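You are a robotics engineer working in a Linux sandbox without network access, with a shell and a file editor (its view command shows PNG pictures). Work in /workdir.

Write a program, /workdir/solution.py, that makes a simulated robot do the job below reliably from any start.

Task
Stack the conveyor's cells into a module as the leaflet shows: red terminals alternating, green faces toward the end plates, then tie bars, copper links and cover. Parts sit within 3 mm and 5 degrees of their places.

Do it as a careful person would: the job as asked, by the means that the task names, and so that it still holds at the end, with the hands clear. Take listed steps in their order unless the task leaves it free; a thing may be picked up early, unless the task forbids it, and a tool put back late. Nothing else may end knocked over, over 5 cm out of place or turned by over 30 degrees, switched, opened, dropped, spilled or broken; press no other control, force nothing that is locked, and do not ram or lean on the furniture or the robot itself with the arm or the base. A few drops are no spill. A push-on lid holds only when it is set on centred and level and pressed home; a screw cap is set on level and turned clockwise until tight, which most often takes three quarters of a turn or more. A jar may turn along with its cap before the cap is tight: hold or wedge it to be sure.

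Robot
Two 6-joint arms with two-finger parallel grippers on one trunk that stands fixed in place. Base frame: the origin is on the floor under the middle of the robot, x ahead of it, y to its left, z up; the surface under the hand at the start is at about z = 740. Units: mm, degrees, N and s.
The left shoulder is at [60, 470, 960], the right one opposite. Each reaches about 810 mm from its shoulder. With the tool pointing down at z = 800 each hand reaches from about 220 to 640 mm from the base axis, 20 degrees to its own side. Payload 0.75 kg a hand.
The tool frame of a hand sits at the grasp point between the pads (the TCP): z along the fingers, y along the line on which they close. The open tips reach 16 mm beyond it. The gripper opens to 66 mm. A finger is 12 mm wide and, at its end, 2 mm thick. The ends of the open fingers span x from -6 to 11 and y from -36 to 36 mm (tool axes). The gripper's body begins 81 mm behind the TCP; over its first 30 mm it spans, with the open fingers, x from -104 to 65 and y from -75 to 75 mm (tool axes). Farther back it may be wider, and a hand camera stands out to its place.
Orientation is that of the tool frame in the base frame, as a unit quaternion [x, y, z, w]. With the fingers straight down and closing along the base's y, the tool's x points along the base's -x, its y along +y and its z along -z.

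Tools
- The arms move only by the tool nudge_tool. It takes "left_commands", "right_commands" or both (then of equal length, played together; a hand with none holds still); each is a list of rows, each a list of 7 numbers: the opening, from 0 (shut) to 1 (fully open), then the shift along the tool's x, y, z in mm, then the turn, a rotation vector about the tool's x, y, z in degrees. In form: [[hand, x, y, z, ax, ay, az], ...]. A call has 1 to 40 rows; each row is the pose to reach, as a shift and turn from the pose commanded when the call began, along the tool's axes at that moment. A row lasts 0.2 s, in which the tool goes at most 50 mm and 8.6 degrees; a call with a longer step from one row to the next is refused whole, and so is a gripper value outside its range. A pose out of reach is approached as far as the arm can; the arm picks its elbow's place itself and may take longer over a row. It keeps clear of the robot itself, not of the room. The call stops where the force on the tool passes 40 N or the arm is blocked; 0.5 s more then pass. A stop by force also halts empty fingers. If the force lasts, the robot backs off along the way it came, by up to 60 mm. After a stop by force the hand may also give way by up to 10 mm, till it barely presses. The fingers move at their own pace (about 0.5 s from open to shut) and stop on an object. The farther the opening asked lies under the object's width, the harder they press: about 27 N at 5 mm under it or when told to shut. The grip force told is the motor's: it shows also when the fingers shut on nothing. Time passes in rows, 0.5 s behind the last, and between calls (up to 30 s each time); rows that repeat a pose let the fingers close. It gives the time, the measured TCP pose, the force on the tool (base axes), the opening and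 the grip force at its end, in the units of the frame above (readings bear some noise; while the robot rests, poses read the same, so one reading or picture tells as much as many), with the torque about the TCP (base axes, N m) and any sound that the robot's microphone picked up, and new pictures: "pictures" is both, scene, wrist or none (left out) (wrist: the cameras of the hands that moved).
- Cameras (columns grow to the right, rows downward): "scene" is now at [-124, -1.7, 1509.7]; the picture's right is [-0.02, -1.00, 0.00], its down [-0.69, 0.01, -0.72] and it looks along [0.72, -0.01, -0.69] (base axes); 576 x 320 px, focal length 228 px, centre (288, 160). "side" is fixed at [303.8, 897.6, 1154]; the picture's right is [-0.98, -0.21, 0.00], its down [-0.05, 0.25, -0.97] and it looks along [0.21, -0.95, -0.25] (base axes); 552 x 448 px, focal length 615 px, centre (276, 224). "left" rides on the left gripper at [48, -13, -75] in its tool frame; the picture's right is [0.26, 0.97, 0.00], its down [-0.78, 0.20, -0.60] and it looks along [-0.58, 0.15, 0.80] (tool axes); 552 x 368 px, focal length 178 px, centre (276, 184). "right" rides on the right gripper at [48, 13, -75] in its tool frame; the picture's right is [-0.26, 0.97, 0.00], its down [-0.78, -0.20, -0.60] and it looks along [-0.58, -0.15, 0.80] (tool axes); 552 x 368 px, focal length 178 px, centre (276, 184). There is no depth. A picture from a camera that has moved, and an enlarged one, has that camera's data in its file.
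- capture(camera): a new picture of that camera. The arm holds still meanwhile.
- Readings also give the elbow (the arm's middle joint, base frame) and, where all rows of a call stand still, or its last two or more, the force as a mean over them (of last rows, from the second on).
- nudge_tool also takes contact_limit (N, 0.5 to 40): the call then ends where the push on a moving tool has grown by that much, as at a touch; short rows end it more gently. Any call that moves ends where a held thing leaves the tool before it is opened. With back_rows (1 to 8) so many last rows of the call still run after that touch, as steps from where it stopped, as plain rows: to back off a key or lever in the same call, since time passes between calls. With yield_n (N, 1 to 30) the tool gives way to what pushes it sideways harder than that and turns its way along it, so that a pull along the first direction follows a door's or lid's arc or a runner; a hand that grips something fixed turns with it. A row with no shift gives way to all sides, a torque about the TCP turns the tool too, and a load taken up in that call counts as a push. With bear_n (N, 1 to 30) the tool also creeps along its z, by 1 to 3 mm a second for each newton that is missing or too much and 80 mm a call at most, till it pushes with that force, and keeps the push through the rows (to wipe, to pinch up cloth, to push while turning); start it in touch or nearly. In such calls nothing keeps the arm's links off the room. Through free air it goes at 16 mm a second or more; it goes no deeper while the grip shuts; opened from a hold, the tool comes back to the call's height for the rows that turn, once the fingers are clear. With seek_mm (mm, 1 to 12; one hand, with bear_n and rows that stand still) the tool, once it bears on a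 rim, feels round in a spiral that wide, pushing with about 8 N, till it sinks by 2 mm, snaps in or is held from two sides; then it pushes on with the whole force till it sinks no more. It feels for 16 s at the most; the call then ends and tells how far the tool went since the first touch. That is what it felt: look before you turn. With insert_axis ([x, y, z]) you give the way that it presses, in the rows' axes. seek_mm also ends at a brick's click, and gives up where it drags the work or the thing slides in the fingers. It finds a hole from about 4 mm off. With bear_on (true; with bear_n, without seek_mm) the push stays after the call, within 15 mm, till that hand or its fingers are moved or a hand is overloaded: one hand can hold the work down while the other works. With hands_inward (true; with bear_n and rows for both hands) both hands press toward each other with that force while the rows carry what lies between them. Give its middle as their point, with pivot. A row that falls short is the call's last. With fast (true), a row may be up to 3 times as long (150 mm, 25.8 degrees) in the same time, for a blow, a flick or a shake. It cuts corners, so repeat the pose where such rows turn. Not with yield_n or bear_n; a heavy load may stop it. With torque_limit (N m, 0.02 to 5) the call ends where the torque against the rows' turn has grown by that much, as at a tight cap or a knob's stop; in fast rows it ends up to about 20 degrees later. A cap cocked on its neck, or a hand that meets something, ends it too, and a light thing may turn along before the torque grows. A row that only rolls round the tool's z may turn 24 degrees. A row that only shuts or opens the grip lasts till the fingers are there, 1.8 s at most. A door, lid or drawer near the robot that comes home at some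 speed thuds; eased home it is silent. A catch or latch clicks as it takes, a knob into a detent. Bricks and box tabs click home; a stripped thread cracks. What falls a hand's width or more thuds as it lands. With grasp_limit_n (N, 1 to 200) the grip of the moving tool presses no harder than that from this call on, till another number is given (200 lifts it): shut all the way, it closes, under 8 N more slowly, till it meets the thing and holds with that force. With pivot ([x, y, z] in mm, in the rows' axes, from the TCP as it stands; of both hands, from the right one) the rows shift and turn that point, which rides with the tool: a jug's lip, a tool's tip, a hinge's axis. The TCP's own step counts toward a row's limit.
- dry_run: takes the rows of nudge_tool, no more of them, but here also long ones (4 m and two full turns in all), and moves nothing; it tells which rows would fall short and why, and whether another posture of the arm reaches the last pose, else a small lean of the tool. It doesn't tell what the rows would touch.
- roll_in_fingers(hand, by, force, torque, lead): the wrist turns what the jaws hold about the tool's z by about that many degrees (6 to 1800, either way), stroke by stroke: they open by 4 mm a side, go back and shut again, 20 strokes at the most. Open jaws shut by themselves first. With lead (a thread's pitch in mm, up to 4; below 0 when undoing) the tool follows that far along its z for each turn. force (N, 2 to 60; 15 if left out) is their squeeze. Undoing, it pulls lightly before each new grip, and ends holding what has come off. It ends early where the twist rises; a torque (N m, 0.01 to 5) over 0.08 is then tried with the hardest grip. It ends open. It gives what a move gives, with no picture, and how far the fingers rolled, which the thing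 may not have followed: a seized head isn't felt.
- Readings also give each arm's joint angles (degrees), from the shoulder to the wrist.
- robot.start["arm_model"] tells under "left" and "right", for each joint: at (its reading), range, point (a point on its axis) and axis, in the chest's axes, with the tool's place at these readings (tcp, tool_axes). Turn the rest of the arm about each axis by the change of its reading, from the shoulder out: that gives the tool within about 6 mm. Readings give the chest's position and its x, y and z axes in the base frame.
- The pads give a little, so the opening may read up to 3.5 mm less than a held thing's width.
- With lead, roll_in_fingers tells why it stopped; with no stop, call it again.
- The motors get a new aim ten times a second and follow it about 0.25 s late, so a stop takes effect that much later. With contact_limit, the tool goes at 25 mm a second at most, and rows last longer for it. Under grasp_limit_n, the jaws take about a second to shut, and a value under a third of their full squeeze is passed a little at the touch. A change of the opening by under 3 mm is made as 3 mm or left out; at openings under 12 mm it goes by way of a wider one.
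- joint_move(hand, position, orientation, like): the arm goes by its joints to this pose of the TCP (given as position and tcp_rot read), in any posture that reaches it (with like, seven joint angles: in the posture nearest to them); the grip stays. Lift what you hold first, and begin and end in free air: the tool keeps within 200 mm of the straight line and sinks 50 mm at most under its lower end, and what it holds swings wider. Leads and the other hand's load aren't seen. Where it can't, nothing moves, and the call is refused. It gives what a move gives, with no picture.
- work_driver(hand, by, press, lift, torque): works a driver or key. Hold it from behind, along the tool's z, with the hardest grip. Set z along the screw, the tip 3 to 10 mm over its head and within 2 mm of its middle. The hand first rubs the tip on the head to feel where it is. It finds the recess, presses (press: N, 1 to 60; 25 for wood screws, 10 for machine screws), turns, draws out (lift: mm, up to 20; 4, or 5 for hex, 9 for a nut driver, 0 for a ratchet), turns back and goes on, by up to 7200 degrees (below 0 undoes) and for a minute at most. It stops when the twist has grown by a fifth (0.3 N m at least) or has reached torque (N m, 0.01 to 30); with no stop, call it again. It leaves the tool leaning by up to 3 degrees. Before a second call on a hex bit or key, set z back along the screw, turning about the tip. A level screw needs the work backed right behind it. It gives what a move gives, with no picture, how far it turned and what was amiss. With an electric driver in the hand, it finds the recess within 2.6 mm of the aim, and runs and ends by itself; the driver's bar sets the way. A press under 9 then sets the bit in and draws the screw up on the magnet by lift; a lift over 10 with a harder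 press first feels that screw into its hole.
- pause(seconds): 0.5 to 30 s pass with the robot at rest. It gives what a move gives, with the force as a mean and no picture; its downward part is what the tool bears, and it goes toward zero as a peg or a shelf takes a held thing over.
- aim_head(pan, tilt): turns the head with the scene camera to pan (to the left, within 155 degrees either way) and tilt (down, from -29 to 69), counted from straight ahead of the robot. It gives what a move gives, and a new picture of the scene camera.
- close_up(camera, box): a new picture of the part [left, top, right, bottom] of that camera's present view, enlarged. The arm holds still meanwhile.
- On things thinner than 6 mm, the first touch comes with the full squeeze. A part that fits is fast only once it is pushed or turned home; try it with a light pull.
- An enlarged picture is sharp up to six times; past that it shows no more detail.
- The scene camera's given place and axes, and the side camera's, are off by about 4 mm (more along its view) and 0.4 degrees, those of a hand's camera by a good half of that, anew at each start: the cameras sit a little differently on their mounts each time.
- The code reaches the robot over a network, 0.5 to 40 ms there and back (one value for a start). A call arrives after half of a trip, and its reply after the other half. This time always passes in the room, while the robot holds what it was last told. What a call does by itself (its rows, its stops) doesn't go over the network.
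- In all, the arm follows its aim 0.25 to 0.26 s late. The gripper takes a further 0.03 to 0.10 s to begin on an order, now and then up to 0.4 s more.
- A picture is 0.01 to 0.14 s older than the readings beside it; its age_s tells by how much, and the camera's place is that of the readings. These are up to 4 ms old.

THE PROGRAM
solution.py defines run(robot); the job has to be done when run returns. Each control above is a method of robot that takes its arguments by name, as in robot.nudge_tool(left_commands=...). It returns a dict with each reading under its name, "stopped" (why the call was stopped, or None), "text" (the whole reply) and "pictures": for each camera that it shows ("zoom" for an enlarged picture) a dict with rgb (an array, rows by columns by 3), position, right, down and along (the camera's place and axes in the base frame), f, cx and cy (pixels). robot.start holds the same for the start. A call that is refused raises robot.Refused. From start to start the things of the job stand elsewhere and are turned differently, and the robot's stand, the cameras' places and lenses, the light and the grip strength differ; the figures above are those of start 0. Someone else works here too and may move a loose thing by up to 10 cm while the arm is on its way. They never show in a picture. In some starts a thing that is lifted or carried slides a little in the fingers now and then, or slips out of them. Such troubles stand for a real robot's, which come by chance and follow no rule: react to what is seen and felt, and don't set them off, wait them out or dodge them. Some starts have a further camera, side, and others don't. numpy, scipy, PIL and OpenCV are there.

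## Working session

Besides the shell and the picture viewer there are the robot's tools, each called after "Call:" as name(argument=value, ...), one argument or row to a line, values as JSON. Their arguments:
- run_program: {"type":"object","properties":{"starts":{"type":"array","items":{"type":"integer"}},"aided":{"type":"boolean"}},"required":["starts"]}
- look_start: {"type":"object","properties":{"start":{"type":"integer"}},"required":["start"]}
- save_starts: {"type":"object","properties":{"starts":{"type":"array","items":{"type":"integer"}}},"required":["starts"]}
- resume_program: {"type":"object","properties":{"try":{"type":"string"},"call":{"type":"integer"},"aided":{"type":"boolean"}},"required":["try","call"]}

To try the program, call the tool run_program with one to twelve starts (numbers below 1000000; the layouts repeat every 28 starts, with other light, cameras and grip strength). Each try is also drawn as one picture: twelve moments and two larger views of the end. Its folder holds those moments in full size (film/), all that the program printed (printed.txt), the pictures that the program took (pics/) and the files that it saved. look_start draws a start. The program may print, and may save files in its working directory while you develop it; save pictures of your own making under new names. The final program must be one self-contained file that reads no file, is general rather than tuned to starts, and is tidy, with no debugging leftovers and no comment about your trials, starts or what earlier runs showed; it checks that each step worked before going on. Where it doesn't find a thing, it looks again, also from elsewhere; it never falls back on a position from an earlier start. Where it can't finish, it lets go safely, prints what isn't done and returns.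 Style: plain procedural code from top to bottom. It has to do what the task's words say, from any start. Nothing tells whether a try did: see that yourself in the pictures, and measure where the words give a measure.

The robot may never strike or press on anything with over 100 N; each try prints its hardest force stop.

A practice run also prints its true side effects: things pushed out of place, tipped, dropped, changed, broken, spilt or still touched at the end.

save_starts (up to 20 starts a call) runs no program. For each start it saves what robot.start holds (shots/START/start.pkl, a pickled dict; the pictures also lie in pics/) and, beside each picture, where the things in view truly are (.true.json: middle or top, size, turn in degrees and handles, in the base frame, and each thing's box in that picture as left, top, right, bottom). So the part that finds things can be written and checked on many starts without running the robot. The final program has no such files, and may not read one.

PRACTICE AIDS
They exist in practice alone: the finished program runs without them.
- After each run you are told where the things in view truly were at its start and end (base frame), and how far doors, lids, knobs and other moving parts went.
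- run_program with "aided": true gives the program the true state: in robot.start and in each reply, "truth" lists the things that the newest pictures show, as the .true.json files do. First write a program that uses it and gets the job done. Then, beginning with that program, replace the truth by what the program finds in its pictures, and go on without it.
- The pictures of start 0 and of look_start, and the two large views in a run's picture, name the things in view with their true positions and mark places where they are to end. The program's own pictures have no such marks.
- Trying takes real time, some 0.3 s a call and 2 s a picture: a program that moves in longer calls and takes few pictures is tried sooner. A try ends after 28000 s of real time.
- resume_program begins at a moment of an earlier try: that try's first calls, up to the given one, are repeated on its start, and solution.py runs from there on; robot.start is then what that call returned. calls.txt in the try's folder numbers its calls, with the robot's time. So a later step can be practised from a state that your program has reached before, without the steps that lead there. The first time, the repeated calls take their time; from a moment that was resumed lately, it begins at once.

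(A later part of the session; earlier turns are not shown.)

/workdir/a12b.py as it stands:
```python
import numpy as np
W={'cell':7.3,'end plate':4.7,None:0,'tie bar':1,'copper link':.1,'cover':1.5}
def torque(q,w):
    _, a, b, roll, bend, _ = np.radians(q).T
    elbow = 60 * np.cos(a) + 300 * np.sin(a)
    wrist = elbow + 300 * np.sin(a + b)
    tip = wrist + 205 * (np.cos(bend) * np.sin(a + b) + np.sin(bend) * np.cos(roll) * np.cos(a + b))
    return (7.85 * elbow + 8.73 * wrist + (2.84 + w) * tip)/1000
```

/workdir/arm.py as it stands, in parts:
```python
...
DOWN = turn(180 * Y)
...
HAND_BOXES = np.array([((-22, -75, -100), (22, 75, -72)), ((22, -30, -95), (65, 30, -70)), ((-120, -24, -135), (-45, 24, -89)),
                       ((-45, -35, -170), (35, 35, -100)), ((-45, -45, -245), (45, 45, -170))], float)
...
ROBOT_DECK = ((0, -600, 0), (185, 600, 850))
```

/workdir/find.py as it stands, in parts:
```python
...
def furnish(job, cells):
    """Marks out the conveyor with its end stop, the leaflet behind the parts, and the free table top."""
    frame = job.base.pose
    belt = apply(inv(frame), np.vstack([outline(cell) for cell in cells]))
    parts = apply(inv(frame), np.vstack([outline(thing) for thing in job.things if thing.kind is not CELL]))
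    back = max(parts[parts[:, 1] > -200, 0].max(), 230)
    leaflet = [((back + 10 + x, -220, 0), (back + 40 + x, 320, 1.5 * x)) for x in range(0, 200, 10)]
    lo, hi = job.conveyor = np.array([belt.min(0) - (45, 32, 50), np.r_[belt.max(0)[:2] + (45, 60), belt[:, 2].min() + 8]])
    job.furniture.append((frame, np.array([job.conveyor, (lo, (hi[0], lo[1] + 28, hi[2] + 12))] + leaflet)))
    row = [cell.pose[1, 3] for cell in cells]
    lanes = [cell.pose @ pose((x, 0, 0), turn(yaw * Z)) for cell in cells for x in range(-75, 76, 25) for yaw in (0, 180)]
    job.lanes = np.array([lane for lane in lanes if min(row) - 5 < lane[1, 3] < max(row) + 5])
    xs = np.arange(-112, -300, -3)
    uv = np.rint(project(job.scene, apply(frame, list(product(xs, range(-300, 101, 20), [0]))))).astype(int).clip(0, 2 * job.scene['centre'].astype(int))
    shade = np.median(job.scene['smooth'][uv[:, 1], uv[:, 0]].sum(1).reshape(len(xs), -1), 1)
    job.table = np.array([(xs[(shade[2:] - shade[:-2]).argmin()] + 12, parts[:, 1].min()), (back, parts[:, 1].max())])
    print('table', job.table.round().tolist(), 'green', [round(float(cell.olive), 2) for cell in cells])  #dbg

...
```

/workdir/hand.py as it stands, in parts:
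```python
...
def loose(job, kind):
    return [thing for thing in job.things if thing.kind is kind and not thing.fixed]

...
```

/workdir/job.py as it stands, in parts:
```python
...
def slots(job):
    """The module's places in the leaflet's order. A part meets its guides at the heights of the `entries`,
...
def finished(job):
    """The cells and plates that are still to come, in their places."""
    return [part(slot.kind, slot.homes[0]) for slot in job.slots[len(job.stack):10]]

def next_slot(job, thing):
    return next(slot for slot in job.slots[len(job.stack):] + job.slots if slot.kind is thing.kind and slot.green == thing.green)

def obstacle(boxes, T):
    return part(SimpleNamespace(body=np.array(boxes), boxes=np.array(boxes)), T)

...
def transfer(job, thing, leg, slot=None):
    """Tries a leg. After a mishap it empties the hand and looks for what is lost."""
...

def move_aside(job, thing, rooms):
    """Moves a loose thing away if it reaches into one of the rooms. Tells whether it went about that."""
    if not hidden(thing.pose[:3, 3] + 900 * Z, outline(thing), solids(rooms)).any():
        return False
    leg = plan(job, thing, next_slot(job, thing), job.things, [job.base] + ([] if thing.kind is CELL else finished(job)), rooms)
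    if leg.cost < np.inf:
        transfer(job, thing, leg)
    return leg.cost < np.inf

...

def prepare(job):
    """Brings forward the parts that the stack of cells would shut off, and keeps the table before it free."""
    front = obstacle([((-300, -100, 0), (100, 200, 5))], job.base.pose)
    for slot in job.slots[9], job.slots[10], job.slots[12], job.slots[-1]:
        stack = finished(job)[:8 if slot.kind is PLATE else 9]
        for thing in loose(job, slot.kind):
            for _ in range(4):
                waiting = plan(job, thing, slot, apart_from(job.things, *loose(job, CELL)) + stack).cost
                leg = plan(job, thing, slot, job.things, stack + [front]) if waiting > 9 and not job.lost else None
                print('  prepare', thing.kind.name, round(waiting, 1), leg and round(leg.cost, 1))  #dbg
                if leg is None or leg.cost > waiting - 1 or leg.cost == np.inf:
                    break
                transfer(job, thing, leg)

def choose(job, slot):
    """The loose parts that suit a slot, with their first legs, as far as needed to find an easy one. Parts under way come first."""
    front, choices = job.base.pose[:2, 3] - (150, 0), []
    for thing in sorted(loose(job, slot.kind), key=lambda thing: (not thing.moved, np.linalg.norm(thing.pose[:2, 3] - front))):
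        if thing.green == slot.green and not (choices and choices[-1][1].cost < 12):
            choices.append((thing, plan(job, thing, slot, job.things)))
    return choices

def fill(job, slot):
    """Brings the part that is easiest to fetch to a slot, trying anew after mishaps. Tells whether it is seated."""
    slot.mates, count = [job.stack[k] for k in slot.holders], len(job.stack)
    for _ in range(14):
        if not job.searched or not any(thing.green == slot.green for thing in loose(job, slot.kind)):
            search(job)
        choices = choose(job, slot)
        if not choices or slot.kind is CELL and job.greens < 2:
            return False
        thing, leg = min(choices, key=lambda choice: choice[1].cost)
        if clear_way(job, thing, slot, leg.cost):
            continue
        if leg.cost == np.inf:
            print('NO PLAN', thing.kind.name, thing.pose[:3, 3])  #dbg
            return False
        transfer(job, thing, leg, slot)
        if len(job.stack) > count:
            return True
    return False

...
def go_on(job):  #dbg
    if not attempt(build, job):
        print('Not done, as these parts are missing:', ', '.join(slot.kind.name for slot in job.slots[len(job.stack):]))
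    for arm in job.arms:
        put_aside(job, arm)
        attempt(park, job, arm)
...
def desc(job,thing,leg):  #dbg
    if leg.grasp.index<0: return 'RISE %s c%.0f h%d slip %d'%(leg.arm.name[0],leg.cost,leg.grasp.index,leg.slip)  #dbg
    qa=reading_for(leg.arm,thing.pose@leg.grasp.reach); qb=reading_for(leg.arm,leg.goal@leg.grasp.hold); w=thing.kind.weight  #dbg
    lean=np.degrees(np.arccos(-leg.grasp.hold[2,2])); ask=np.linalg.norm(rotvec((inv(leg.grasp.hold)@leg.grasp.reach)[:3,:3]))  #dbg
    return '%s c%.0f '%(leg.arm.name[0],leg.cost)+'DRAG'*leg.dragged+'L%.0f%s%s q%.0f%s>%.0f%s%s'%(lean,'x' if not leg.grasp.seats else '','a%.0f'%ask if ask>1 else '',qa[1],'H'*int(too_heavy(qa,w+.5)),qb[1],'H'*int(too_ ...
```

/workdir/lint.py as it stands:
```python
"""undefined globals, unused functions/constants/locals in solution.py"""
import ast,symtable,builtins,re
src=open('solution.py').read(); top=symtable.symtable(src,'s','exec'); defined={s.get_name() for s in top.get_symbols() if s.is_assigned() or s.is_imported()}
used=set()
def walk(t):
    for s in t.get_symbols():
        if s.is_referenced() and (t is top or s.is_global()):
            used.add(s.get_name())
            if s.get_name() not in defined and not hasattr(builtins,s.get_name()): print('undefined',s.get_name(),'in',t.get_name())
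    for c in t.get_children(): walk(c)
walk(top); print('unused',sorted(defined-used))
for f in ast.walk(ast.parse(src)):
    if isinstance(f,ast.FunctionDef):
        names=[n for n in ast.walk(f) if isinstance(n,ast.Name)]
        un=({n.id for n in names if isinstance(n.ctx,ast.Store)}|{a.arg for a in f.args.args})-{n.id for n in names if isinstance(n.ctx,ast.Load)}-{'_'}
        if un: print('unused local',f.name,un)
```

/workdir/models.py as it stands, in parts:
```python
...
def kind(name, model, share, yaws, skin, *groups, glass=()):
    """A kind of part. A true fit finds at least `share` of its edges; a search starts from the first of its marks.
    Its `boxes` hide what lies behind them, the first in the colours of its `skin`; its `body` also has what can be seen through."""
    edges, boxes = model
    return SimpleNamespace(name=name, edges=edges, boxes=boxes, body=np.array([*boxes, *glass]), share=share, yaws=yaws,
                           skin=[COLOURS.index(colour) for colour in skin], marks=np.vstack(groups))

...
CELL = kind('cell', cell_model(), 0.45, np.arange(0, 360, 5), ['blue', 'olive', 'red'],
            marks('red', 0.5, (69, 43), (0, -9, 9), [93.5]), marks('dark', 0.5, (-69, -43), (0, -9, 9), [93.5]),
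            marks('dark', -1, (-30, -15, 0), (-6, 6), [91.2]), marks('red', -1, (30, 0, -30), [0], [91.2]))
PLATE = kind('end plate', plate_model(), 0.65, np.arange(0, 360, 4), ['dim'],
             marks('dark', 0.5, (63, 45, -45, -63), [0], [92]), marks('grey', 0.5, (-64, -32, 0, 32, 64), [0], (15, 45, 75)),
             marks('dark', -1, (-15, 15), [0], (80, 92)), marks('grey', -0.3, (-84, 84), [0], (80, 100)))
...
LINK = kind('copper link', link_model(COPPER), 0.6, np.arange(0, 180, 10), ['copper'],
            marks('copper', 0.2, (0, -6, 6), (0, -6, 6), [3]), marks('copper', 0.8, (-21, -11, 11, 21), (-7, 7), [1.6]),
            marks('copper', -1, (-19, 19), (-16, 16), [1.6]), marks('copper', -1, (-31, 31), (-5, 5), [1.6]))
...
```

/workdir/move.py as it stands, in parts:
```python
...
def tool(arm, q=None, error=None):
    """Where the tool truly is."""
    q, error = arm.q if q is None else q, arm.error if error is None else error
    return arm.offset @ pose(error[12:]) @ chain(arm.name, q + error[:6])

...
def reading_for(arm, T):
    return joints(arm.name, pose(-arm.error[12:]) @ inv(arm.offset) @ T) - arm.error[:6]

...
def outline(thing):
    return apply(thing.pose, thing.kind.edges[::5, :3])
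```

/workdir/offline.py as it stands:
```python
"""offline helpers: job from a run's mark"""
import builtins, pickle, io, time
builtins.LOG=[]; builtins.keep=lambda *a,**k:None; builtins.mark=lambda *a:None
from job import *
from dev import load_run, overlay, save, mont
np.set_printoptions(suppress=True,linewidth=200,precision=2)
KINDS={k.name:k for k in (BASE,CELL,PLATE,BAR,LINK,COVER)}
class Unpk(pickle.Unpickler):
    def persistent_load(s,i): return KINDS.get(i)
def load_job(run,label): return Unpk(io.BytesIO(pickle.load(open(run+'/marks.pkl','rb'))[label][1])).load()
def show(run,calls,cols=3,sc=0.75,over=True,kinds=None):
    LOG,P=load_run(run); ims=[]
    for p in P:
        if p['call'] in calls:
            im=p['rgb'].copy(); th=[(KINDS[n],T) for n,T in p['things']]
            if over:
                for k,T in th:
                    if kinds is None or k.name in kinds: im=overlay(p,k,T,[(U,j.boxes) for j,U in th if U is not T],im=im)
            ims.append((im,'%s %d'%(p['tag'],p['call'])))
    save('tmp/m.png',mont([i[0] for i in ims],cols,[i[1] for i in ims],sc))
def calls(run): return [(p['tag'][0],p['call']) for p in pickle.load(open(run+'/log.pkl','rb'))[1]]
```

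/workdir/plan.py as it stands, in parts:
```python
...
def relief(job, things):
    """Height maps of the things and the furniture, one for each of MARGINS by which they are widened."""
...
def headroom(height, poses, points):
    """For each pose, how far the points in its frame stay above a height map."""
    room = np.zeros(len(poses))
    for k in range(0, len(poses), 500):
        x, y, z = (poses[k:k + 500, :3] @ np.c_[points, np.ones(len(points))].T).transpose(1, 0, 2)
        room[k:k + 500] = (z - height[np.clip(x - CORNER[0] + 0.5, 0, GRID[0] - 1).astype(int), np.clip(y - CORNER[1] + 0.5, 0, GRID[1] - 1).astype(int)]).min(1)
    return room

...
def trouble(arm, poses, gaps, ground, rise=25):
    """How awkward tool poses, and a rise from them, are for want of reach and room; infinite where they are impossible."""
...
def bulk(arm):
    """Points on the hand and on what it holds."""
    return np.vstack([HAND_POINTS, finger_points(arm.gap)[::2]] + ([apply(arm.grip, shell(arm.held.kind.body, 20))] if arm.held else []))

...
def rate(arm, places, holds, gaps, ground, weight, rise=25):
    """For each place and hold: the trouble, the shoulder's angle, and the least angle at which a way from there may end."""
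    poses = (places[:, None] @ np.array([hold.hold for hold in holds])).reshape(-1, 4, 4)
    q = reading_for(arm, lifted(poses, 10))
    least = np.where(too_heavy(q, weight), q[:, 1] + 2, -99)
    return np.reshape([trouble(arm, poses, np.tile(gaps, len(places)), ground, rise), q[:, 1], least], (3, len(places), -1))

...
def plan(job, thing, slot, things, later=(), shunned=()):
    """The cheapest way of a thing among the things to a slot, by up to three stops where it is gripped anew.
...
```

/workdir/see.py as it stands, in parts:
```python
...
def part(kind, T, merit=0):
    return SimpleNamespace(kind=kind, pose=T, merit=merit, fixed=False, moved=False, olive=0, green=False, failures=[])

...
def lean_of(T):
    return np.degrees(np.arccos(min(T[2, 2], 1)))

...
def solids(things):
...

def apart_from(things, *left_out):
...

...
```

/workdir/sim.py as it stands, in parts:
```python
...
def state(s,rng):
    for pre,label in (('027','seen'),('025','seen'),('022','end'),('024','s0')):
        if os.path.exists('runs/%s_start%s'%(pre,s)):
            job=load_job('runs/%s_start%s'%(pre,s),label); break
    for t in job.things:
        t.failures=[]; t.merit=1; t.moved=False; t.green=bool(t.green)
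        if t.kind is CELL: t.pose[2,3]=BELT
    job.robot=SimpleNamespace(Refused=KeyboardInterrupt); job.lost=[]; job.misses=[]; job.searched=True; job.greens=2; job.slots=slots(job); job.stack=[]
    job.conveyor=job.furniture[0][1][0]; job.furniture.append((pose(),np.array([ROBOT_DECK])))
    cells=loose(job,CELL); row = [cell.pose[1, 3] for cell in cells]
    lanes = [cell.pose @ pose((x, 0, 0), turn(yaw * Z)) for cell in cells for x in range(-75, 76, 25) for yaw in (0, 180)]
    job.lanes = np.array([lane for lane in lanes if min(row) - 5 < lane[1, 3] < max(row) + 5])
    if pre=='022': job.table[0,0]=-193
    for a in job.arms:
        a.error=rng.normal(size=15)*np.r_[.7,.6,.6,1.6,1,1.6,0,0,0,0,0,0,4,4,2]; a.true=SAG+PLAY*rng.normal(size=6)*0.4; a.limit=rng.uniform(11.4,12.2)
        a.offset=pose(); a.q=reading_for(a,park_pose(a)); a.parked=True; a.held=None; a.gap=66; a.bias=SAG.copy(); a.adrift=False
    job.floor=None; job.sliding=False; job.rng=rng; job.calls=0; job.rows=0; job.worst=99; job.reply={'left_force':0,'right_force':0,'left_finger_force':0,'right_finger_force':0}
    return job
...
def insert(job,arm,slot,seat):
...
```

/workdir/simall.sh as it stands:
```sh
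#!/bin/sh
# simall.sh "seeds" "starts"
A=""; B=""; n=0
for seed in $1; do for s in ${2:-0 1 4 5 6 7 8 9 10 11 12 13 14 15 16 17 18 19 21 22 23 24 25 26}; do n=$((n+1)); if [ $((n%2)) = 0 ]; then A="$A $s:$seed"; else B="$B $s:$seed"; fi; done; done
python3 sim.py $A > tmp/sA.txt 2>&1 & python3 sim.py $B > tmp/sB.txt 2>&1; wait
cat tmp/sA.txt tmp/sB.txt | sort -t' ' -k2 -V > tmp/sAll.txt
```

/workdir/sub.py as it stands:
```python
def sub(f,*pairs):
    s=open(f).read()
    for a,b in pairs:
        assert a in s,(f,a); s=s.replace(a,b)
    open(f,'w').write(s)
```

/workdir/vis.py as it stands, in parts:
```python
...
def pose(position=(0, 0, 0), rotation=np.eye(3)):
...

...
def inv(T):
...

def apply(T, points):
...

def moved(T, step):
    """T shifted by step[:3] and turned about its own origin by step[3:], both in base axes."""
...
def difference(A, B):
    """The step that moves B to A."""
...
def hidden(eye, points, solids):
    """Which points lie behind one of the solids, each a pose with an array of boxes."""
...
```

```bash
cd /workdir && python3 - <<'E'
from sub import sub
sub('job.py',
('''def prepare(job):
    """Brings forward the parts that the stack of cells would shut off, and keeps the table before it free."""
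    front = obstacle([((-300, -100, 0), (100, 200, 5))], job.base.pose)
    for slot in job.slots[9], job.slots[10], job.slots[12], job.slots[-1]:
        stack = finished(job)[:8 if slot.kind is PLATE else 9]
        for thing in loose(job, slot.kind):
            for _ in range(4):
                waiting = plan(job, thing, slot, apart_from(job.things, *loose(job, CELL)) + stack).cost
                leg = plan(job, thing, slot, job.things, stack + [front]) if waiting > 9 and not job.lost else None
                print('  prepare', thing.kind.name, round(waiting, 1), leg and round(leg.cost, 1))  #dbg
                if leg is None or leg.cost > waiting - 1 or leg.cost == np.inf:
                    break
                transfer(job, thing, leg)

def choose(job, slot):
    """The loose parts that suit a slot, with their first legs, as far as needed to find an easy one. Parts under way come first."""
    front, choices = job.base.pose[:2, 3] - (150, 0), []
    for thing in sorted(loose(job, slot.kind), key=lambda thing: (not thing.moved, np.linalg.norm(thing.pose[:2, 3] - front))):
        if thing.green == slot.green and not (choices and choices[-1][1].cost < 12):
            choices.append((thing, plan(job, thing, slot, job.things)))
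    return choices
''','''def outlook(job, thing, slot):
    """The least cost of a part for a slot that follows the cells, and its first leg if that is best made before they come.
    The table before the stack stays free for the cells."""
    stack, front = finished(job)[:-1 if slot.kind is PLATE else None], obstacle([((-300, -100, 0), (100, 200, 5))], job.base.pose)
    waiting = plan(job, thing, slot, apart_from(job.things, *loose(job, CELL)) + stack).cost
    leg = plan(job, thing, slot, job.things, stack + [front]) if waiting > 9 else None
    print('  outlook', thing.kind.name, round(waiting, 1), leg and round(leg.cost, 1))  #dbg
    return (leg.cost, leg) if leg and leg.cost < waiting - 1 else (waiting, None)

def prepare(job):
    """Brings forward the parts that the stack of cells would shut off."""
    for slot in job.slots[9], job.slots[10], job.slots[12], job.slots[-1]:
        for thing in loose(job, slot.kind):
            for _ in range(4):
                if job.lost or not (leg := outlook(job, thing, slot)[1]):
                    break
                transfer(job, thing, leg)

def choose(job, slot):
    """The loose part for a slot, and its first leg: one that is under way or near if it is easy to fetch, else the easiest.
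    The first end plate is the one that would lose most by waiting."""
    front, choices = job.base.pose[:2, 3] - (150, 0), []
    for thing in sorted(loose(job, slot.kind), key=lambda thing: (not thing.moved, np.linalg.norm(thing.pose[:2, 3] - front))):
        if thing.green == slot.green and not (job.stack and choices and choices[-1][0] < 12):
            leg = plan(job, thing, slot, job.things)
            choices.append((leg.cost - (0 if job.stack else min(outlook(job, thing, job.slots[9])[0], 200)), thing, leg))
    return min(choices, key=lambda choice: choice[0], default=[None] * 3)[1:]
'''),
('''        choices = choose(job, slot)
        if not choices or slot.kind is CELL and job.greens < 2:
            return False
        thing, leg = min(choices, key=lambda choice: choice[1].cost)
''','''        thing, leg = choose(job, slot)
        if not thing or slot.kind is CELL and job.greens < 2:
            return False
'''))
E
cat > a36.py <<'E'
"""diagnose NO PLAN at the end of a sim"""
import sys
from sim import *
import sim
s,seed=(sys.argv[1]+':0').split(':')[:2]; job=state(s,np.random.default_rng(int(seed)*100+int(s)))
with contextlib.redirect_stdout(io.StringIO()): J.go_on(job)
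print([a.error[:6].round(1) for a in job.arms],[a.error[12:].round(1) for a in job.arms],len(job.stack))
slot=job.slots[len(job.stack)]
R,FS,SL=PL.route,PL.free_slide,PL.slide
def rt(*a):
    r=R(*a); print('(%s %.0f q%.0f>%.0f %s)'%(a[0].name[0],r[0],a[1][1],a[2][1],((tool(a[0],a[2])@a[0].grip)[:2,3]-job.base.pose[:2,3]).round()),end=' '); return r
def fs(arm,path,level,height):
    poses=tool(arm,path[2:]); feet=poses@arm.grip
    print('[drag tilt %.1f room %.0f to %s]'%(np.degrees(np.arccos(feet[:,2,2].min())),headroom(height, pose(np.outer(level + 9 - feet[:, 2, 3], Z)) @ poses, bulk(arm)).min(),(feet[-1,:2,3]-job.base.pose[:2,3]).round()),end=' ')
    return FS(arm,path,level,height)
PL.route=rt; PL.free_slide=fs
for t in loose(job,slot.kind):
    print(t.pose[:3,3],t.green); leg=PL.plan(job,t,slot,job.things); print(leg.cost)
    g=relief(job,apart_from(job.things,t))
    for arm in job.arms:
        ways=t.kind.grasps; re=t.pose@np.array([w.reach for w in ways]); c=trouble(arm,re,np.array([w.gap for w in ways]),g)
        print(arm.name,(c<np.inf).sum(),[(round(lean_of(w.hold@pose(rotation=DOWN))),round(lean_of(w.reach@inv(w.hold))),w.yaw,round(reading_for(arm,r)[1]),round(k+w.cost)) for w,r,k in zip(ways,re,c) if k<np.inf][:12])
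E
python3 a36.py 12:2
```

```text
[array([-0.3, -0.8,  0.7,  0.5,  1.1, -0.3]), array([-0.4,  0.6,  0.3, -0.2, -1.3,  0.4])] [array([11.5, -2.4,  2.1]), array([-6.4,  0.7, -1. ])] 7
[599.35  18.83 790.  ] False
inf
left 54 [(37, 0, 20, 58, 9), (37, 5, 20, 55, 9), (37, 10, 10, 56, 8), (37, 10, 20, 53, 12), (45, 0, 10, 60, 5), (45, 0, 20, 54, 9), (45, 5, 10, 56, 5), (45, 5, 20, 52, 10), (45, 5, 20, 56, 10), (45, 10, 0, 59, 7), (45, 10, 10, 53, 8), (45, 10, 20, 50, 13)]
right 2 [(60, 10, 10, 62, 24), (60, 10, 10, 62, 11)]
[382.45  18.31 790.  ] True
(r -inf q43>33 [-0. 67.]) (r -inf q49>38 [-0. 67.]) (r -inf q38>30 [-0. 67.]) (r -inf q46>38 [-0. 67.]) (r -inf q40>33 [-0. 67.]) (r -inf q46>33 [-0. 67.]) (r -inf q49>38 [-0. 67.]) (r -56 q36>30 [-0. 67.]) (r -inf q41>30 [-0. 67.]) (r -inf q41>33 [-0. 67.]) (r -inf q44>33 [-0. 67.]) (r -inf q48>38 [-0. 67.]) (r -inf q46>38 [-0. 67.]) (r -80 q37>30 [-0. 67.]) (r -inf q41>30 [-0. 67.]) (r -inf q43>33 [-0. 67.]) (r -inf q50>38 [-0. 67.]) (r -inf q46>38 [-0. 67.]) (r -inf q40>33 [-0. 67.]) (r -inf q41>33 [-0. 67.]) (r -inf q46>38 [-0. 67.]) (r -inf q44>33 [-0. 67.]) (r -inf q48>38 [-0. 67.]) (r 28 q35>26 [-0. 67.]) 22.682022624587702
left 434 [(60, 0, 0, 30, 17), (60, 0, 10, 34, 19), (60, 0, 10, 27, 19), (60, 5, 0, 31, 18), (60, 5, 10, 35, 20), (60, 5, 10, 28, 20), (60, 5, 0, 29, 18), (60, 5, 10, 33, 20), (60, 5, 10, 27, 20), (60, 10, 0, 32, 21), (60, 10, 10, 36, 23), (60, 10, 10, 29, 23)]
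right 344 [(0, 5, 20, 52, 9), (0, 10, 0, 50, 5), (0, 10, 10, 52, 7), (0, 10, 10, 48, 6), (0, 10, 20, 47, 11), (8, 0, 0, 49, 0), (8, 0, 10, 48, 2), (8, 0, 10, 50, 2), (8, 0, 20, 47, 8), (8, 0, 20, 51, 7), (8, 5, 10, 51, 4), (8, 5, 20, 49, 8)]
```

```bash
cd /workdir && cat >> a36.py <<'E'
t=[t for t in loose(job,slot.kind) if t.green==slot.green][0]
movable=[o for o in job.things if not o.fixed and o is not t and o.kind in (CELL,LINK)]
print(); e=PL.plan(job,t,slot,apart_from(job.things,*movable)); print(e.cost, J.desc(job,t,e) if e.cost<np.inf else '')
print(job.base.pose[:3,3],job.table,[(o.kind.name[:2],(o.pose[:2,3]-job.base.pose[:2,3]).round()) for o in job.things if not o.fixed])
for o in movable:
    if o.kind is CELL:
        rooms = [obstacle(t.kind.body + [[-22], [22]], moved(e.goal, share * difference(t.pose, e.goal))) for share in np.linspace(0, 1, 8)]
        print(hidden(o.pose[:3, 3] + 900 * Z, outline(o), solids(rooms)).any())
        l=PL.plan(job, o, next_slot(job, o), job.things, [job.base], rooms); print(l.cost)
E
python3 a36.py 12:2 | tail -5 | cut -c1-1500
```

```text
(l -8 q56>61 [-159.   92.]) (l -45 q60>61 [-159.   92.]) [drag tilt 0.0 room -11 to [ 93. 474.]] [drag tilt 0.0 room -11 to [ 93. 474.]] (l -2 q57>60 [-139.   92.]) [drag tilt 4.3 room -12 to [ 93. 474.]] [drag tilt 4.3 room -12 to [ 93. 474.]] (l 28 q53>56 [-50. 473.]) 28.817023872727173 l c29 L45a14 q53H>58H(-50,473,50)
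[ 506.7  -288.65  740.  ] [[-193.   -567.25]
 [ 230.    220.28]] [('ce', array([ 93., 307.])), ('ce', array([-124.,  307.])), ('en', array([ -20., -506.])), ('co', array([ 240., -365.])), ('ti', array([ -65., -336.])), ('ti', array([  56., -303.])), ('co', array([-150., -542.])), ('co', array([ -17., -321.])), ('co', array([-180., -435.])), ('co', array([-151.,   24.])), ('co', array([-125., -143.])), ('co', array([-131., -219.])), ('co', array([-151., -348.]))]
False
inf
```

```bash
cd /workdir && grep -E "^PLAN" tmp/sim12:1.txt | grep cell | cut -c1-100; grep -E "^PLAN" runs/031_start12/out.txt | grep cell | cut -c1-100; cat >> a36.py <<'E'
for k in (7,8):
    slot=job.slots[k]; things=[x for x in job.things if x.fixed]+([part(CELL,job.slots[7].homes[0])] if k==8 else [])
    g=relief(job,things); holds=CELL.holds
    prices, gaps, eased = np.transpose([(hold.cost, hold.gap, hold.width + CELL.ease) for hold in holds])
    for arm in job.arms:
        r=rate(arm,slot.seats,holds,eased,g,7.8,max(25,*slot.entries))
        print(k,arm.name,[(i,int(h.index>16),round(lean_of(h.hold@pose(rotation=DOWN))*np.sign(h.hold[0,2])),round(r[0,i,h.index],1),round(r[1,i,h.index])) for i in range(2) for h in holds if r[0,i,h.index]<np.inf])
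E
python3 a36.py 12:2 | tail -4 | sed 's/np.float64//g' | cut -c1-1500
```

```text
PLAN r c6 L23 q39H>47Ht11/58 cell [384.19  17.93 790.  ]
PLAN r c11 L30 q47H>53H(21,33,24) cell [455.5   18.11 790.  ]
PLAN r c6 L15 q35H>43Ht11/65 cell [ 524.8  -258.34  764.  ]
PLAN l c10 L8 q18>35H(-122,332,50) cell [385.08 184.25 790.  ]
PLAN r c7 L23 q43H>51Ht11/50 cell [382.13  44.35 790.  ]
PLAN l c9 L8 q34>40H(-123,307,50) cell [456.64 184.67 790.  ]
PLAN r c6 L15 q43H>47Ht11/56 cell [383.74  19.93 790.  ]
PLAN l c18 L37a5 q46H>53H(-50,473,50) cell [600.14 185.24 790.  ]
PLAN l c9 L8 q33>40H(-123,307,50) cell [453.25 185.3  790.  ]
PLAN r c6 L15 q43H>50Ht11/50 cell [384.14  19.18 790.  ]
PLAN l c19 L30a5 q50H>55H(-122,382,50) cell [526.99  18.28 790.  ]
PLAN l c10 L8 q28>40H(-123,307,50) cell [383.79  94.46 790.  ]
PLAN r c7 L15 q43H>54Ht11/43 cell [383.3   18.79 790.  ]
PLAN l c16 L8 q40H>46H(-122,332,50) cell [528.59 184.94 790.  ]
PLAN l c31 L45a21 q53H>63H(-159,92,0) cell [599.35  18.83 790.  ]
PLAN r c4 L8 q24>40Ht11/69 cell [ 346.68 -195.24  740.  ]
PLAN r c13 L37 q37H>43(-139,92,0) cell [383.04  44.24 790.  ]
PLAN r c4 L8 q20>43Ht11/63 cell [ 366.09 -199.82  740.  ]
PLAN r c6 L23 q38H>45Ht11/62 cell [384.21  17.93 790.  ]
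PLAN r c11 L30 q45H>48H(7,33,24) cell [455.5   18.11 790.  ]
PLAN r c4 L8 q33>35t11/77 cell [ 511.91 -251.93  764.  ]
PLAN l c9 L8 q18>40H(-122,307,50) cell [385.08 184.25 790.  ]
PLAN r c6 L23 q39H>49Ht11/54 cell [385.17  21.47 790.  ]
PLAN l c9 L8 q34>40H(-122,307,50) cell [456.63 184.67 790.  ]
PLAN r c6 L23 q39H>52Ht11/49 cell [384.24  20.96 790.  ]
PLAN l c16 L30a5 q46H>51H(-122,398,50) cell [600.15 185.23 790.  ]
PLAN l c9 L8 q34>40H(-122,307,50) cell [382.59 108.81 790.  ]
PLAN r c6 L15 q43H>48Ht11/55 cell [382.62  22.13 790.  ]
PLAN r c7 L23 q39H>56Ht11/42 cell [385.07  19.71 790.  ]
PLAN r c15 L52a10 q48H>59H(-111,-478,0) cell [526.99  18.28 790.  ]
PLAN r c4 L8 q25>45Ht11/59 cell [ 394.33 -767.48  740.  ]
PLAN l c11 L0 q44H>46H(-122,307,50) cell [528.6  184.94 790.  ]
PLAN l c30 L45a22 q51H>62H(-173,92,0) cell [599.35  18.83 790.  ]
PLAN r c4 L8 q22>38Ht11/72 cell [ 339.5  -196.91  740.  ]
PLAN r c7 L8 q49H>54Ht11/44 cell [384.41  19.01 790.  ]
7 left []
7 right [(0, 0, 8, (1.0), 48), (0, 0, 0, (1.0), 42), (0, 0, -8, (1.0), 37), (0, 0, -15, (1.0), 33), (0, 0, -23, (1.0), 30), (0, 0, -30, (1.0), 27), (0, 0, -37, (1.0), 26), (0, 1, 8, (1.0), 48), (0, 1, 0, (1.0), 42), (0, 1, -8, (1.0), 37), (0, 1, -15, (1.0), 33), (0, 1, -23, (1.0), 30), (0, 1, -30, (1.0), 27), (0, 1, -38, (1.0), 26), (1, 0, 8, (0.1), 50), (1, 0, 0, (0.0), 44), (1, 0, -8, (0.0), 39), (1, 0, -15, (0.0), 35), (1, 0, -23, (0.0), 31), (1, 0, -30, (1.0), 29), (1, 0, -37, (1.0), 27), (1, 0, -45, (1.0), 27), (1, 0, -52, (5.0), 27), (1, 1, 8, (0.1), 50), (1, 1, 0, (0.0), 44), (1, 1, -8, (0.0), 39), (1, 1, -15, (0.0), 35), (1, 1, -23, (0.0), 31), (1, 1, -30, (1.0), 29), (1, 1, -38, (1.0), 27), (1, 1, -45, (1.0), 27), (1, 1, -53, (5.0), 27)]
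8 left []
8 right [(0, 0, 38, (1.0), 29), (0, 0, 30, (1.0), 30), (0, 0, 23, (1.0), 33), (0, 0, 15, (1.0), 36), (0, 0, 8, (1.0), 40), (0, 0, 0, (1.0), 46), (0, 0, -8, (2.2), 53), (0, 1, 37, (1.0), 29), (0, 1, 30, (1.0), 30), (0, 1, 23, (1.0), 33), (0, 1, 15, (1.0), 36), (0, 1, 8, (1.0), 40), (0, 1, 0, (1.0), 46), (0, 1, -8, (2.2), 53), (1, 0, 53, (5.0), 30), (1, 0, 45, (1.0), 29), (1, 0, 38, (1.0), 30), (1, 0, 30, (1.0), 32), (1, 0, 23, (0.0), 34), (1, 0, 15, (0.0), 38), (1, 0, 8, (0.0), 42), (1, 0, 0, (0.0), 48), (1, 1, 52, (5.0), 30), (1, 1, 45, (1.0), 29), (1, 1, 37, (1.0), 30), (1, 1, 30, (1.0), 32), (1, 1, 23, (0.0), 34), (1, 1, 15, (0.0), 38), (1, 1, 8, (0.0), 42), (1, 1, 0, (0.0), 48)]
```

```bash
cd /workdir && python3 - <<'E'
from sub import sub
s=open('job.py').read()
a=s.index('def move_aside'); b=s.index('def outlook')
s=s[:a]+'''def intrudes(thing, rooms):
    return hidden(thing.pose[:3, 3] + 900 * Z, outline(thing), solids(rooms)).any()

def move_aside(job, thing, rooms):
    """Moves a loose thing away if it reaches into one of the rooms. Tells whether it went about that."""
    later = [job.base] + ([] if thing.kind is CELL else finished(job))
    if not intrudes(thing, rooms) or (leg := plan(job, thing, next_slot(job, thing), job.things, later, rooms)).cost == np.inf:
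        return False
    transfer(job, thing, leg)
    return True

def clear_way(job, thing, slot, cost):
    """Moves one of the loose things aside that lie in a slot, or that bar an easier way of a thing to it: links or, if there is no way at all, cells.
    If they only bar a later leg of the only way, the thing makes the first. Tells whether anything was moved."""
    others = [other for other in apart_from(job.things, thing) if not other.fixed]
    if any(move_aside(job, other, [obstacle(thing.kind.body + [[-8], [8]], slot.seats[0])]) for other in others):
        return True
    for least, kind in (12, LINK), (np.inf, CELL):
        movable = [other for other in others if other.kind is LINK or other.kind is kind]
        if cost < least or thing.kind is LINK or (easier := plan(job, thing, slot, apart_from(job.things, *movable))).cost >= cost - 2:
            continue
        rooms = [obstacle(thing.kind.body + [[-22], [22]], moved(easier.goal, share * difference(thing.pose, easier.goal))) for share in np.linspace(0, 1, 8)]
        rooms += [obstacle(boxes + [[-20], [20]], thing.pose @ easier.grasp.reach) for boxes in (HAND_BOXES, np.array([((0, -20, -70), (0, 20, 0))]))]
        barring = [(other, rooms if other.kind is CELL else rooms[:1]) for other in movable]
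        if any(move_aside(job, *bar) for bar in barring):
            return True
        if cost == np.inf and not easier.last and not any(intrudes(*bar) for bar in barring):
            transfer(job, thing, easier)
            return True
    return False

'''+s[b:]
open('job.py','w').write(s)
sub('find.py',("(back, parts[:, 1].max())])","(back, hi[1])])"))
sub('sim.py',("    if pre=='022': job.table[0,0]=-193\n","    if pre=='022': job.table[0,0]=-193\n    job.table[1,1]=job.conveyor[1,1]\n"))
E
python3 - <<'E'
import sys; sys.path.insert(0,'/workdir')
import os; os.chdir('/workdir')
from sim import *
job=state('12',np.random.default_rng(0)); print(job.furniture[0][1][:2], [ (apply(inv(job.base.pose),c.pose[:3,3])).round() for c in loose(job,CELL)])
E
```

```text
[[[-180.17  201.08    0.09]
  [ 153.31  607.35   70.09]]

 [[ 240.   -220.      0.  ]
  [ 270.    320.      0.  ]]] [array([-48., 473.,  50.]), array([ 94., 307.,  50.]), array([ 21., 307.,  50.]), array([ 95., 474.,  50.]), array([-50., 307.,  50.]), array([-120.,  473.,   50.]), array([ 24., 474.,  50.]), array([-121.,  307.,   50.])]
```

```bash
cd /workdir && python3 - <<'E'
from sub import sub
s=open('sim.py').read()
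a=s.index("    job.conveyor=job.furniture[0][1][0]"); b=s.index("    for a in job.arms:\n        a.error")
s=s[:a]+'''    job.furniture=[(pose(),np.array([ROBOT_DECK]))]
    for t in job.things: t.olive=getattr(t,'olive',0)
    with contextlib.redirect_stdout(io.StringIO()): F.furnish(job,loose(job,CELL))
'''+s[b:]
open('sim.py','w').write(s)
E
python3 - <<'E'
import sys; sys.path.insert(0,'/workdir')
import os; os.chdir('/workdir')
from sim import *
for s in '0 1 4 12 13 19 26'.split():
    job=state(s,np.random.default_rng(0)); print(s,job.table.round().tolist(), job.base.pose[:2,3].round())
E
./simall.sh "1 2" "4 12 19 26 22 16"; cat tmp/sAll.txt
```

```text
  File "/workdir/find.py", line 94, in furnish
  File "/workdir/find.py", line 94, in furnish
  File "/workdir/sim.py", line 20, in state
  File "/workdir/sim.py", line 20, in state
  File "/workdir/sim.py", line 76, in <module>
  File "/workdir/sim.py", line 76, in <module>
    shade = np.median(job.scene['smooth'][uv[:, 1], uv[:, 0]].sum(1).reshape(len(xs), -1), 1)
    shade = np.median(job.scene['smooth'][uv[:, 1], uv[:, 0]].sum(1).reshape(len(xs), -1), 1)
    s,seed=(arg+':0').split(':')[:2]; job=state(s,np.random.default_rng(int(seed)*100+int(s)))
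    s,seed=(arg+':0').split(':')[:2]; job=state(s,np.random.default_rng(int(seed)*100+int(s)))
    with contextlib.redirect_stdout(io.StringIO()): F.furnish(job,loose(job,CELL))
    with contextlib.redirect_stdout(io.StringIO()): F.furnish(job,loose(job,CELL))
                      ~~~~~~~~~~~~~~~~~~~^^^^^^^^^^^^^^^^^^^^
                      ~~~~~~~~~~~~~~~~~~~^^^^^^^^^^^^^^^^^^^^
                                          ~~~~~^^^^^^^^^^^^^^^^^^^^^^^^^^^^^^^^^^^^^^^^^^^^^^^
                                          ~~~~~^^^^^^^^^^^^^^^^^^^^^^^^^^^^^^^^^^^^^^^^^^^^^^^
                                                    ~~~~~~~~~^^^^^^^^^^^^^^^^^^^^^
                                                    ~~~~~~~~~^^^^^^^^^^^^^^^^^^^^^
TypeError: 'NoneType' object is not subscriptable
TypeError: 'NoneType' object is not subscriptable
Traceback (most recent call last):
Traceback (most recent call last):Traceback (most recent call last):
  File "<stdin>", line 5, in <module>
  File "/workdir/sim.py", line 20, in state
    with contextlib.redirect_stdout(io.StringIO()): F.furnish(job,loose(job,CELL))
                                                    ~~~~~~~~~^^^^^^^^^^^^^^^^^^^^^
  File "/workdir/find.py", line 94, in furnish
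    shade = np.median(job.scene['smooth'][uv[:, 1], uv[:, 0]].sum(1).reshape(len(xs), -1), 1)
                      ~~~~~~~~~~~~~~~~~~~^^^^^^^^^^^^^^^^^^^^
TypeError: 'NoneType' object is not subscriptable
```

```bash
cd /workdir && python3 - <<'E'
from sub import sub
sub('sim.py',("    with contextlib.redirect_stdout(io.StringIO()): F.furnish(job,loose(job,CELL))\n",
"    job.scene['smooth']=np.zeros((330,590,3))\n    with contextlib.redirect_stdout(io.StringIO()): F.furnish(job,loose(job,CELL))\n    job.table[0,0]=-193\n"))
E
grep -h "^table" runs/03[0-2]*/out.txt | cut -c1-60; ./simall.sh "1 2" "4 12 19 26 22 16"; cat tmp/sAll.txt
```

```text
table [[-190.0, -551.0], [232.0, 208.0]] green [0.0, 0.0, 0.
table [[-193.0, -562.0], [230.0, 182.0]] green [0.0, 0.0, 0.
table [[-193.0, -544.0], [230.0, 179.0]] green [0.0, 0.0, 0.
table [[-190.0, -523.0], [230.0, 208.0]] green [0.0, 0.0, 0.
table [[-193.0, -567.0], [230.0, 220.0]] green [0.0, 0.0, 0.
table [[-193.0, -533.0], [240.0, 179.0]] green [0.0, 0.0, 0.
table [[-193.0, -541.0], [261.0, 179.0]] green [0.0, 0.0, 0.
table [[-193.0, -540.0], [230.0, 180.0]] green [0.0, 0.0, 0.
table [[-190.0, -516.0], [243.0, 179.0]] green [0.0, 0.0, 0.
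table [[-190.0, -558.0], [230.0, 180.0]] green [0.0, 0.0, 0.
table [[-193.0, -557.0], [230.0, 190.0]] green [0.0, 0.0, 0.
table [[-190.0, -569.0], [243.0, 204.0]] green [0.0, 0.0, 0.
table [[-193.0, -548.0], [230.0, 179.0]] green [0.0, 0.0, 0.
table [[-193.0, -528.0], [236.0, 190.0]] green [0.0, 0.0, 0.
table [[-193.0, -564.0], [230.0, 182.0]] green [0.0, 0.0, 0.
table [[-193.0, -558.0], [230.0, 201.0]] green [0.0, 0.0, 0.
** 4:1 34s 20 legs 26 calls 521 P:r c26 DRAGL38x q55H>33(141,-191,0)
** 4:2 34s 20 legs 26 calls 508 K:l c20 L8 q55>37(-159,139,0) | P:r c27 DRAGL38x q59H>35(141,-191,0)
** 12:1 50s 20 legs 36 calls 650 C:l c42 DRAGL53a10 q59H>50H(93,474,50) | V:r c50 L53xa40 q64>35(-98,-418,0)
** 12:2 34s 20 legs 36 calls 657 P:r c21 DRAGL52x q60H>37(141,33,0) | C:l c30 DRAGL60 q65H>55H(94,399,50) | <C:l c30 DRAGL60 q65H>55H(94,399,50)> HIT [5.0, 4.0, 4.0, 3.0, 3.0, 2.0, 2.0, 1.0, 1.0,  | V:r c50 L53xa40 q64>35(-98,-418,0)
** 16:1 42s 20 legs 33 calls 611 
** 16:2 29s 20 legs 31 calls 561 
** 19:1 37s 20 legs 32 calls 636 P:r c24 L60a10 q61H>64H(141,16,0)
** 19:2 36s 20 legs 32 calls 618 P:r c27 L52a14 q58H>62H(141,16,0)
** 22:1 27s 20 legs 31 calls 598 P:r c20 DRAGL37x q50H>45H(161,30,0) | C:l c20 L37a14 q51H>59H(-139,90,0)
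** 22:2 34s 20 legs 34 calls 629 C:l c20 L37a14 q49H>57H(-139,90,0)
** 26:1 43s 20 legs 32 calls 589 P:r c34 L52a30 q57H>62H(141,39,0) | C:l c22 DRAGL52 q58H>50H(91,397,50)
** 26:2 40s 20 legs 32 calls 601 P:r c31 L52a22 q57H>64H(141,69,0) | C:l c22 DRAGL45a5 q55H>50H(91,382,50)
```

```bash
cd /workdir && ./simall.sh "3" ; cat tmp/sAll.txt; ./mk && python3 lint.py | tail -5
```

```text
** 0:3 38s 20 legs 31 calls 548 P:r c15 DRAGL30x q57H>42(161,-116,0)
** 1:3 34s 20 legs 30 calls 551 
** 4:3 29s 20 legs 23 calls 466 P:l c69 L52a41 q50H>33
** 5:3 21s 20 legs 30 calls 557 
** 6:3 28s 20 legs 29 calls 539 
** 7:3 21s 20 legs 30 calls 534 P:l c24 L45a14 q50H>58H(199,379,0)
** 8:3 27s 20 legs 29 calls 540 P:r c25 DRAGL52x q64H>45H(141,13,0)
** 9:3 31s 20 legs 32 calls 627 P:r c26 DRAGL52a20 q59H>55H(161,-46,0)
** 10:3 28s 20 legs 28 calls 512 
** 11:3 29s 20 legs 31 calls 587 
** 12:3 55s 20 legs 36 calls 627 P:r c21 L45a10 q60H>64H(141,3,0) | C:l c32 DRAGL60 q65H>50H(93,474,50) | <C:l c32 DRAGL60 q65H>50H(93,474,50)> HIT [1.0, 0.0, 0.0, -0.0, -0.0, -1.0, -1.0, -1.0,  | K:r c22 L45a10 q32>51(23,-447,0) | V:r c50 L53xa40 q64>37(-98,-418,0)
** 13:3 43s 20 legs 25 calls 496 
** 14:3 27s 20 legs 30 calls 541 
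** 15:3 32s 20 legs 30 calls 535 P:r c27 L52a20 q60H>63H(181,-79,0)
** 16:3 40s 20 legs 31 calls 585 
** 17:3 25s 20 legs 28 calls 526 P:r c20 DRAGL52x q64H>31(142,-127,0)
** 18:3 27s 20 legs 29 calls 575 P:r c15 DRAGL30x q51H>33(141,-52,0)
** 19:3 42s 20 legs 31 calls 610 P:r c28 L60a20 q56H>64H(141,16,0)
** 21:3 44s 20 legs 30 calls 582 P:r c45 DRAGL60a30 q62H>56H(181,89,0) | P:r c20 L52 q57H>61H(161,-1,0) | P:r c17 DRAGL45x q56H>29(141,-151,0)
** 22:3 31s 20 legs 31 calls 609 P:r c20 DRAGL37x q51H>46H(161,30,0) | C:l c20 L37a14 q51H>59H(-139,90,0)
** 23:3 27s 20 legs 30 calls 587 P:r c16 DRAGL52 q60H>48(141,-145,0)
** 24:3 29s 20 legs 30 calls 547 P:r c35 L60a22 q57H>60H(141,71,0) | P:r c14 DRAGL37x q53H>30(141,-109,0)
** 25:3 38s 20 legs 33 calls 619 P:r c23 DRAGL52x q64H>45H(141,83,0)
** 26:3 62s 20 legs 32 calls 638 P:r c59 L53a41 q55H>59(1,-21,24) | C:l c22 DRAGL45a5 q56H>51H(91,397,50)
undefined ROBOT in keep
undefined ROBOT in run
unused []
unused local persistent_id {'s'}
unused local persistent_load {'s'}
```

```bash
cd /workdir && mkdir -p bak10 && cp vis.py models.py arm.py see.py move.py plan.py hand.py find.py job.py sim.py solution.py bak10/
```

```text
(no output)
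```

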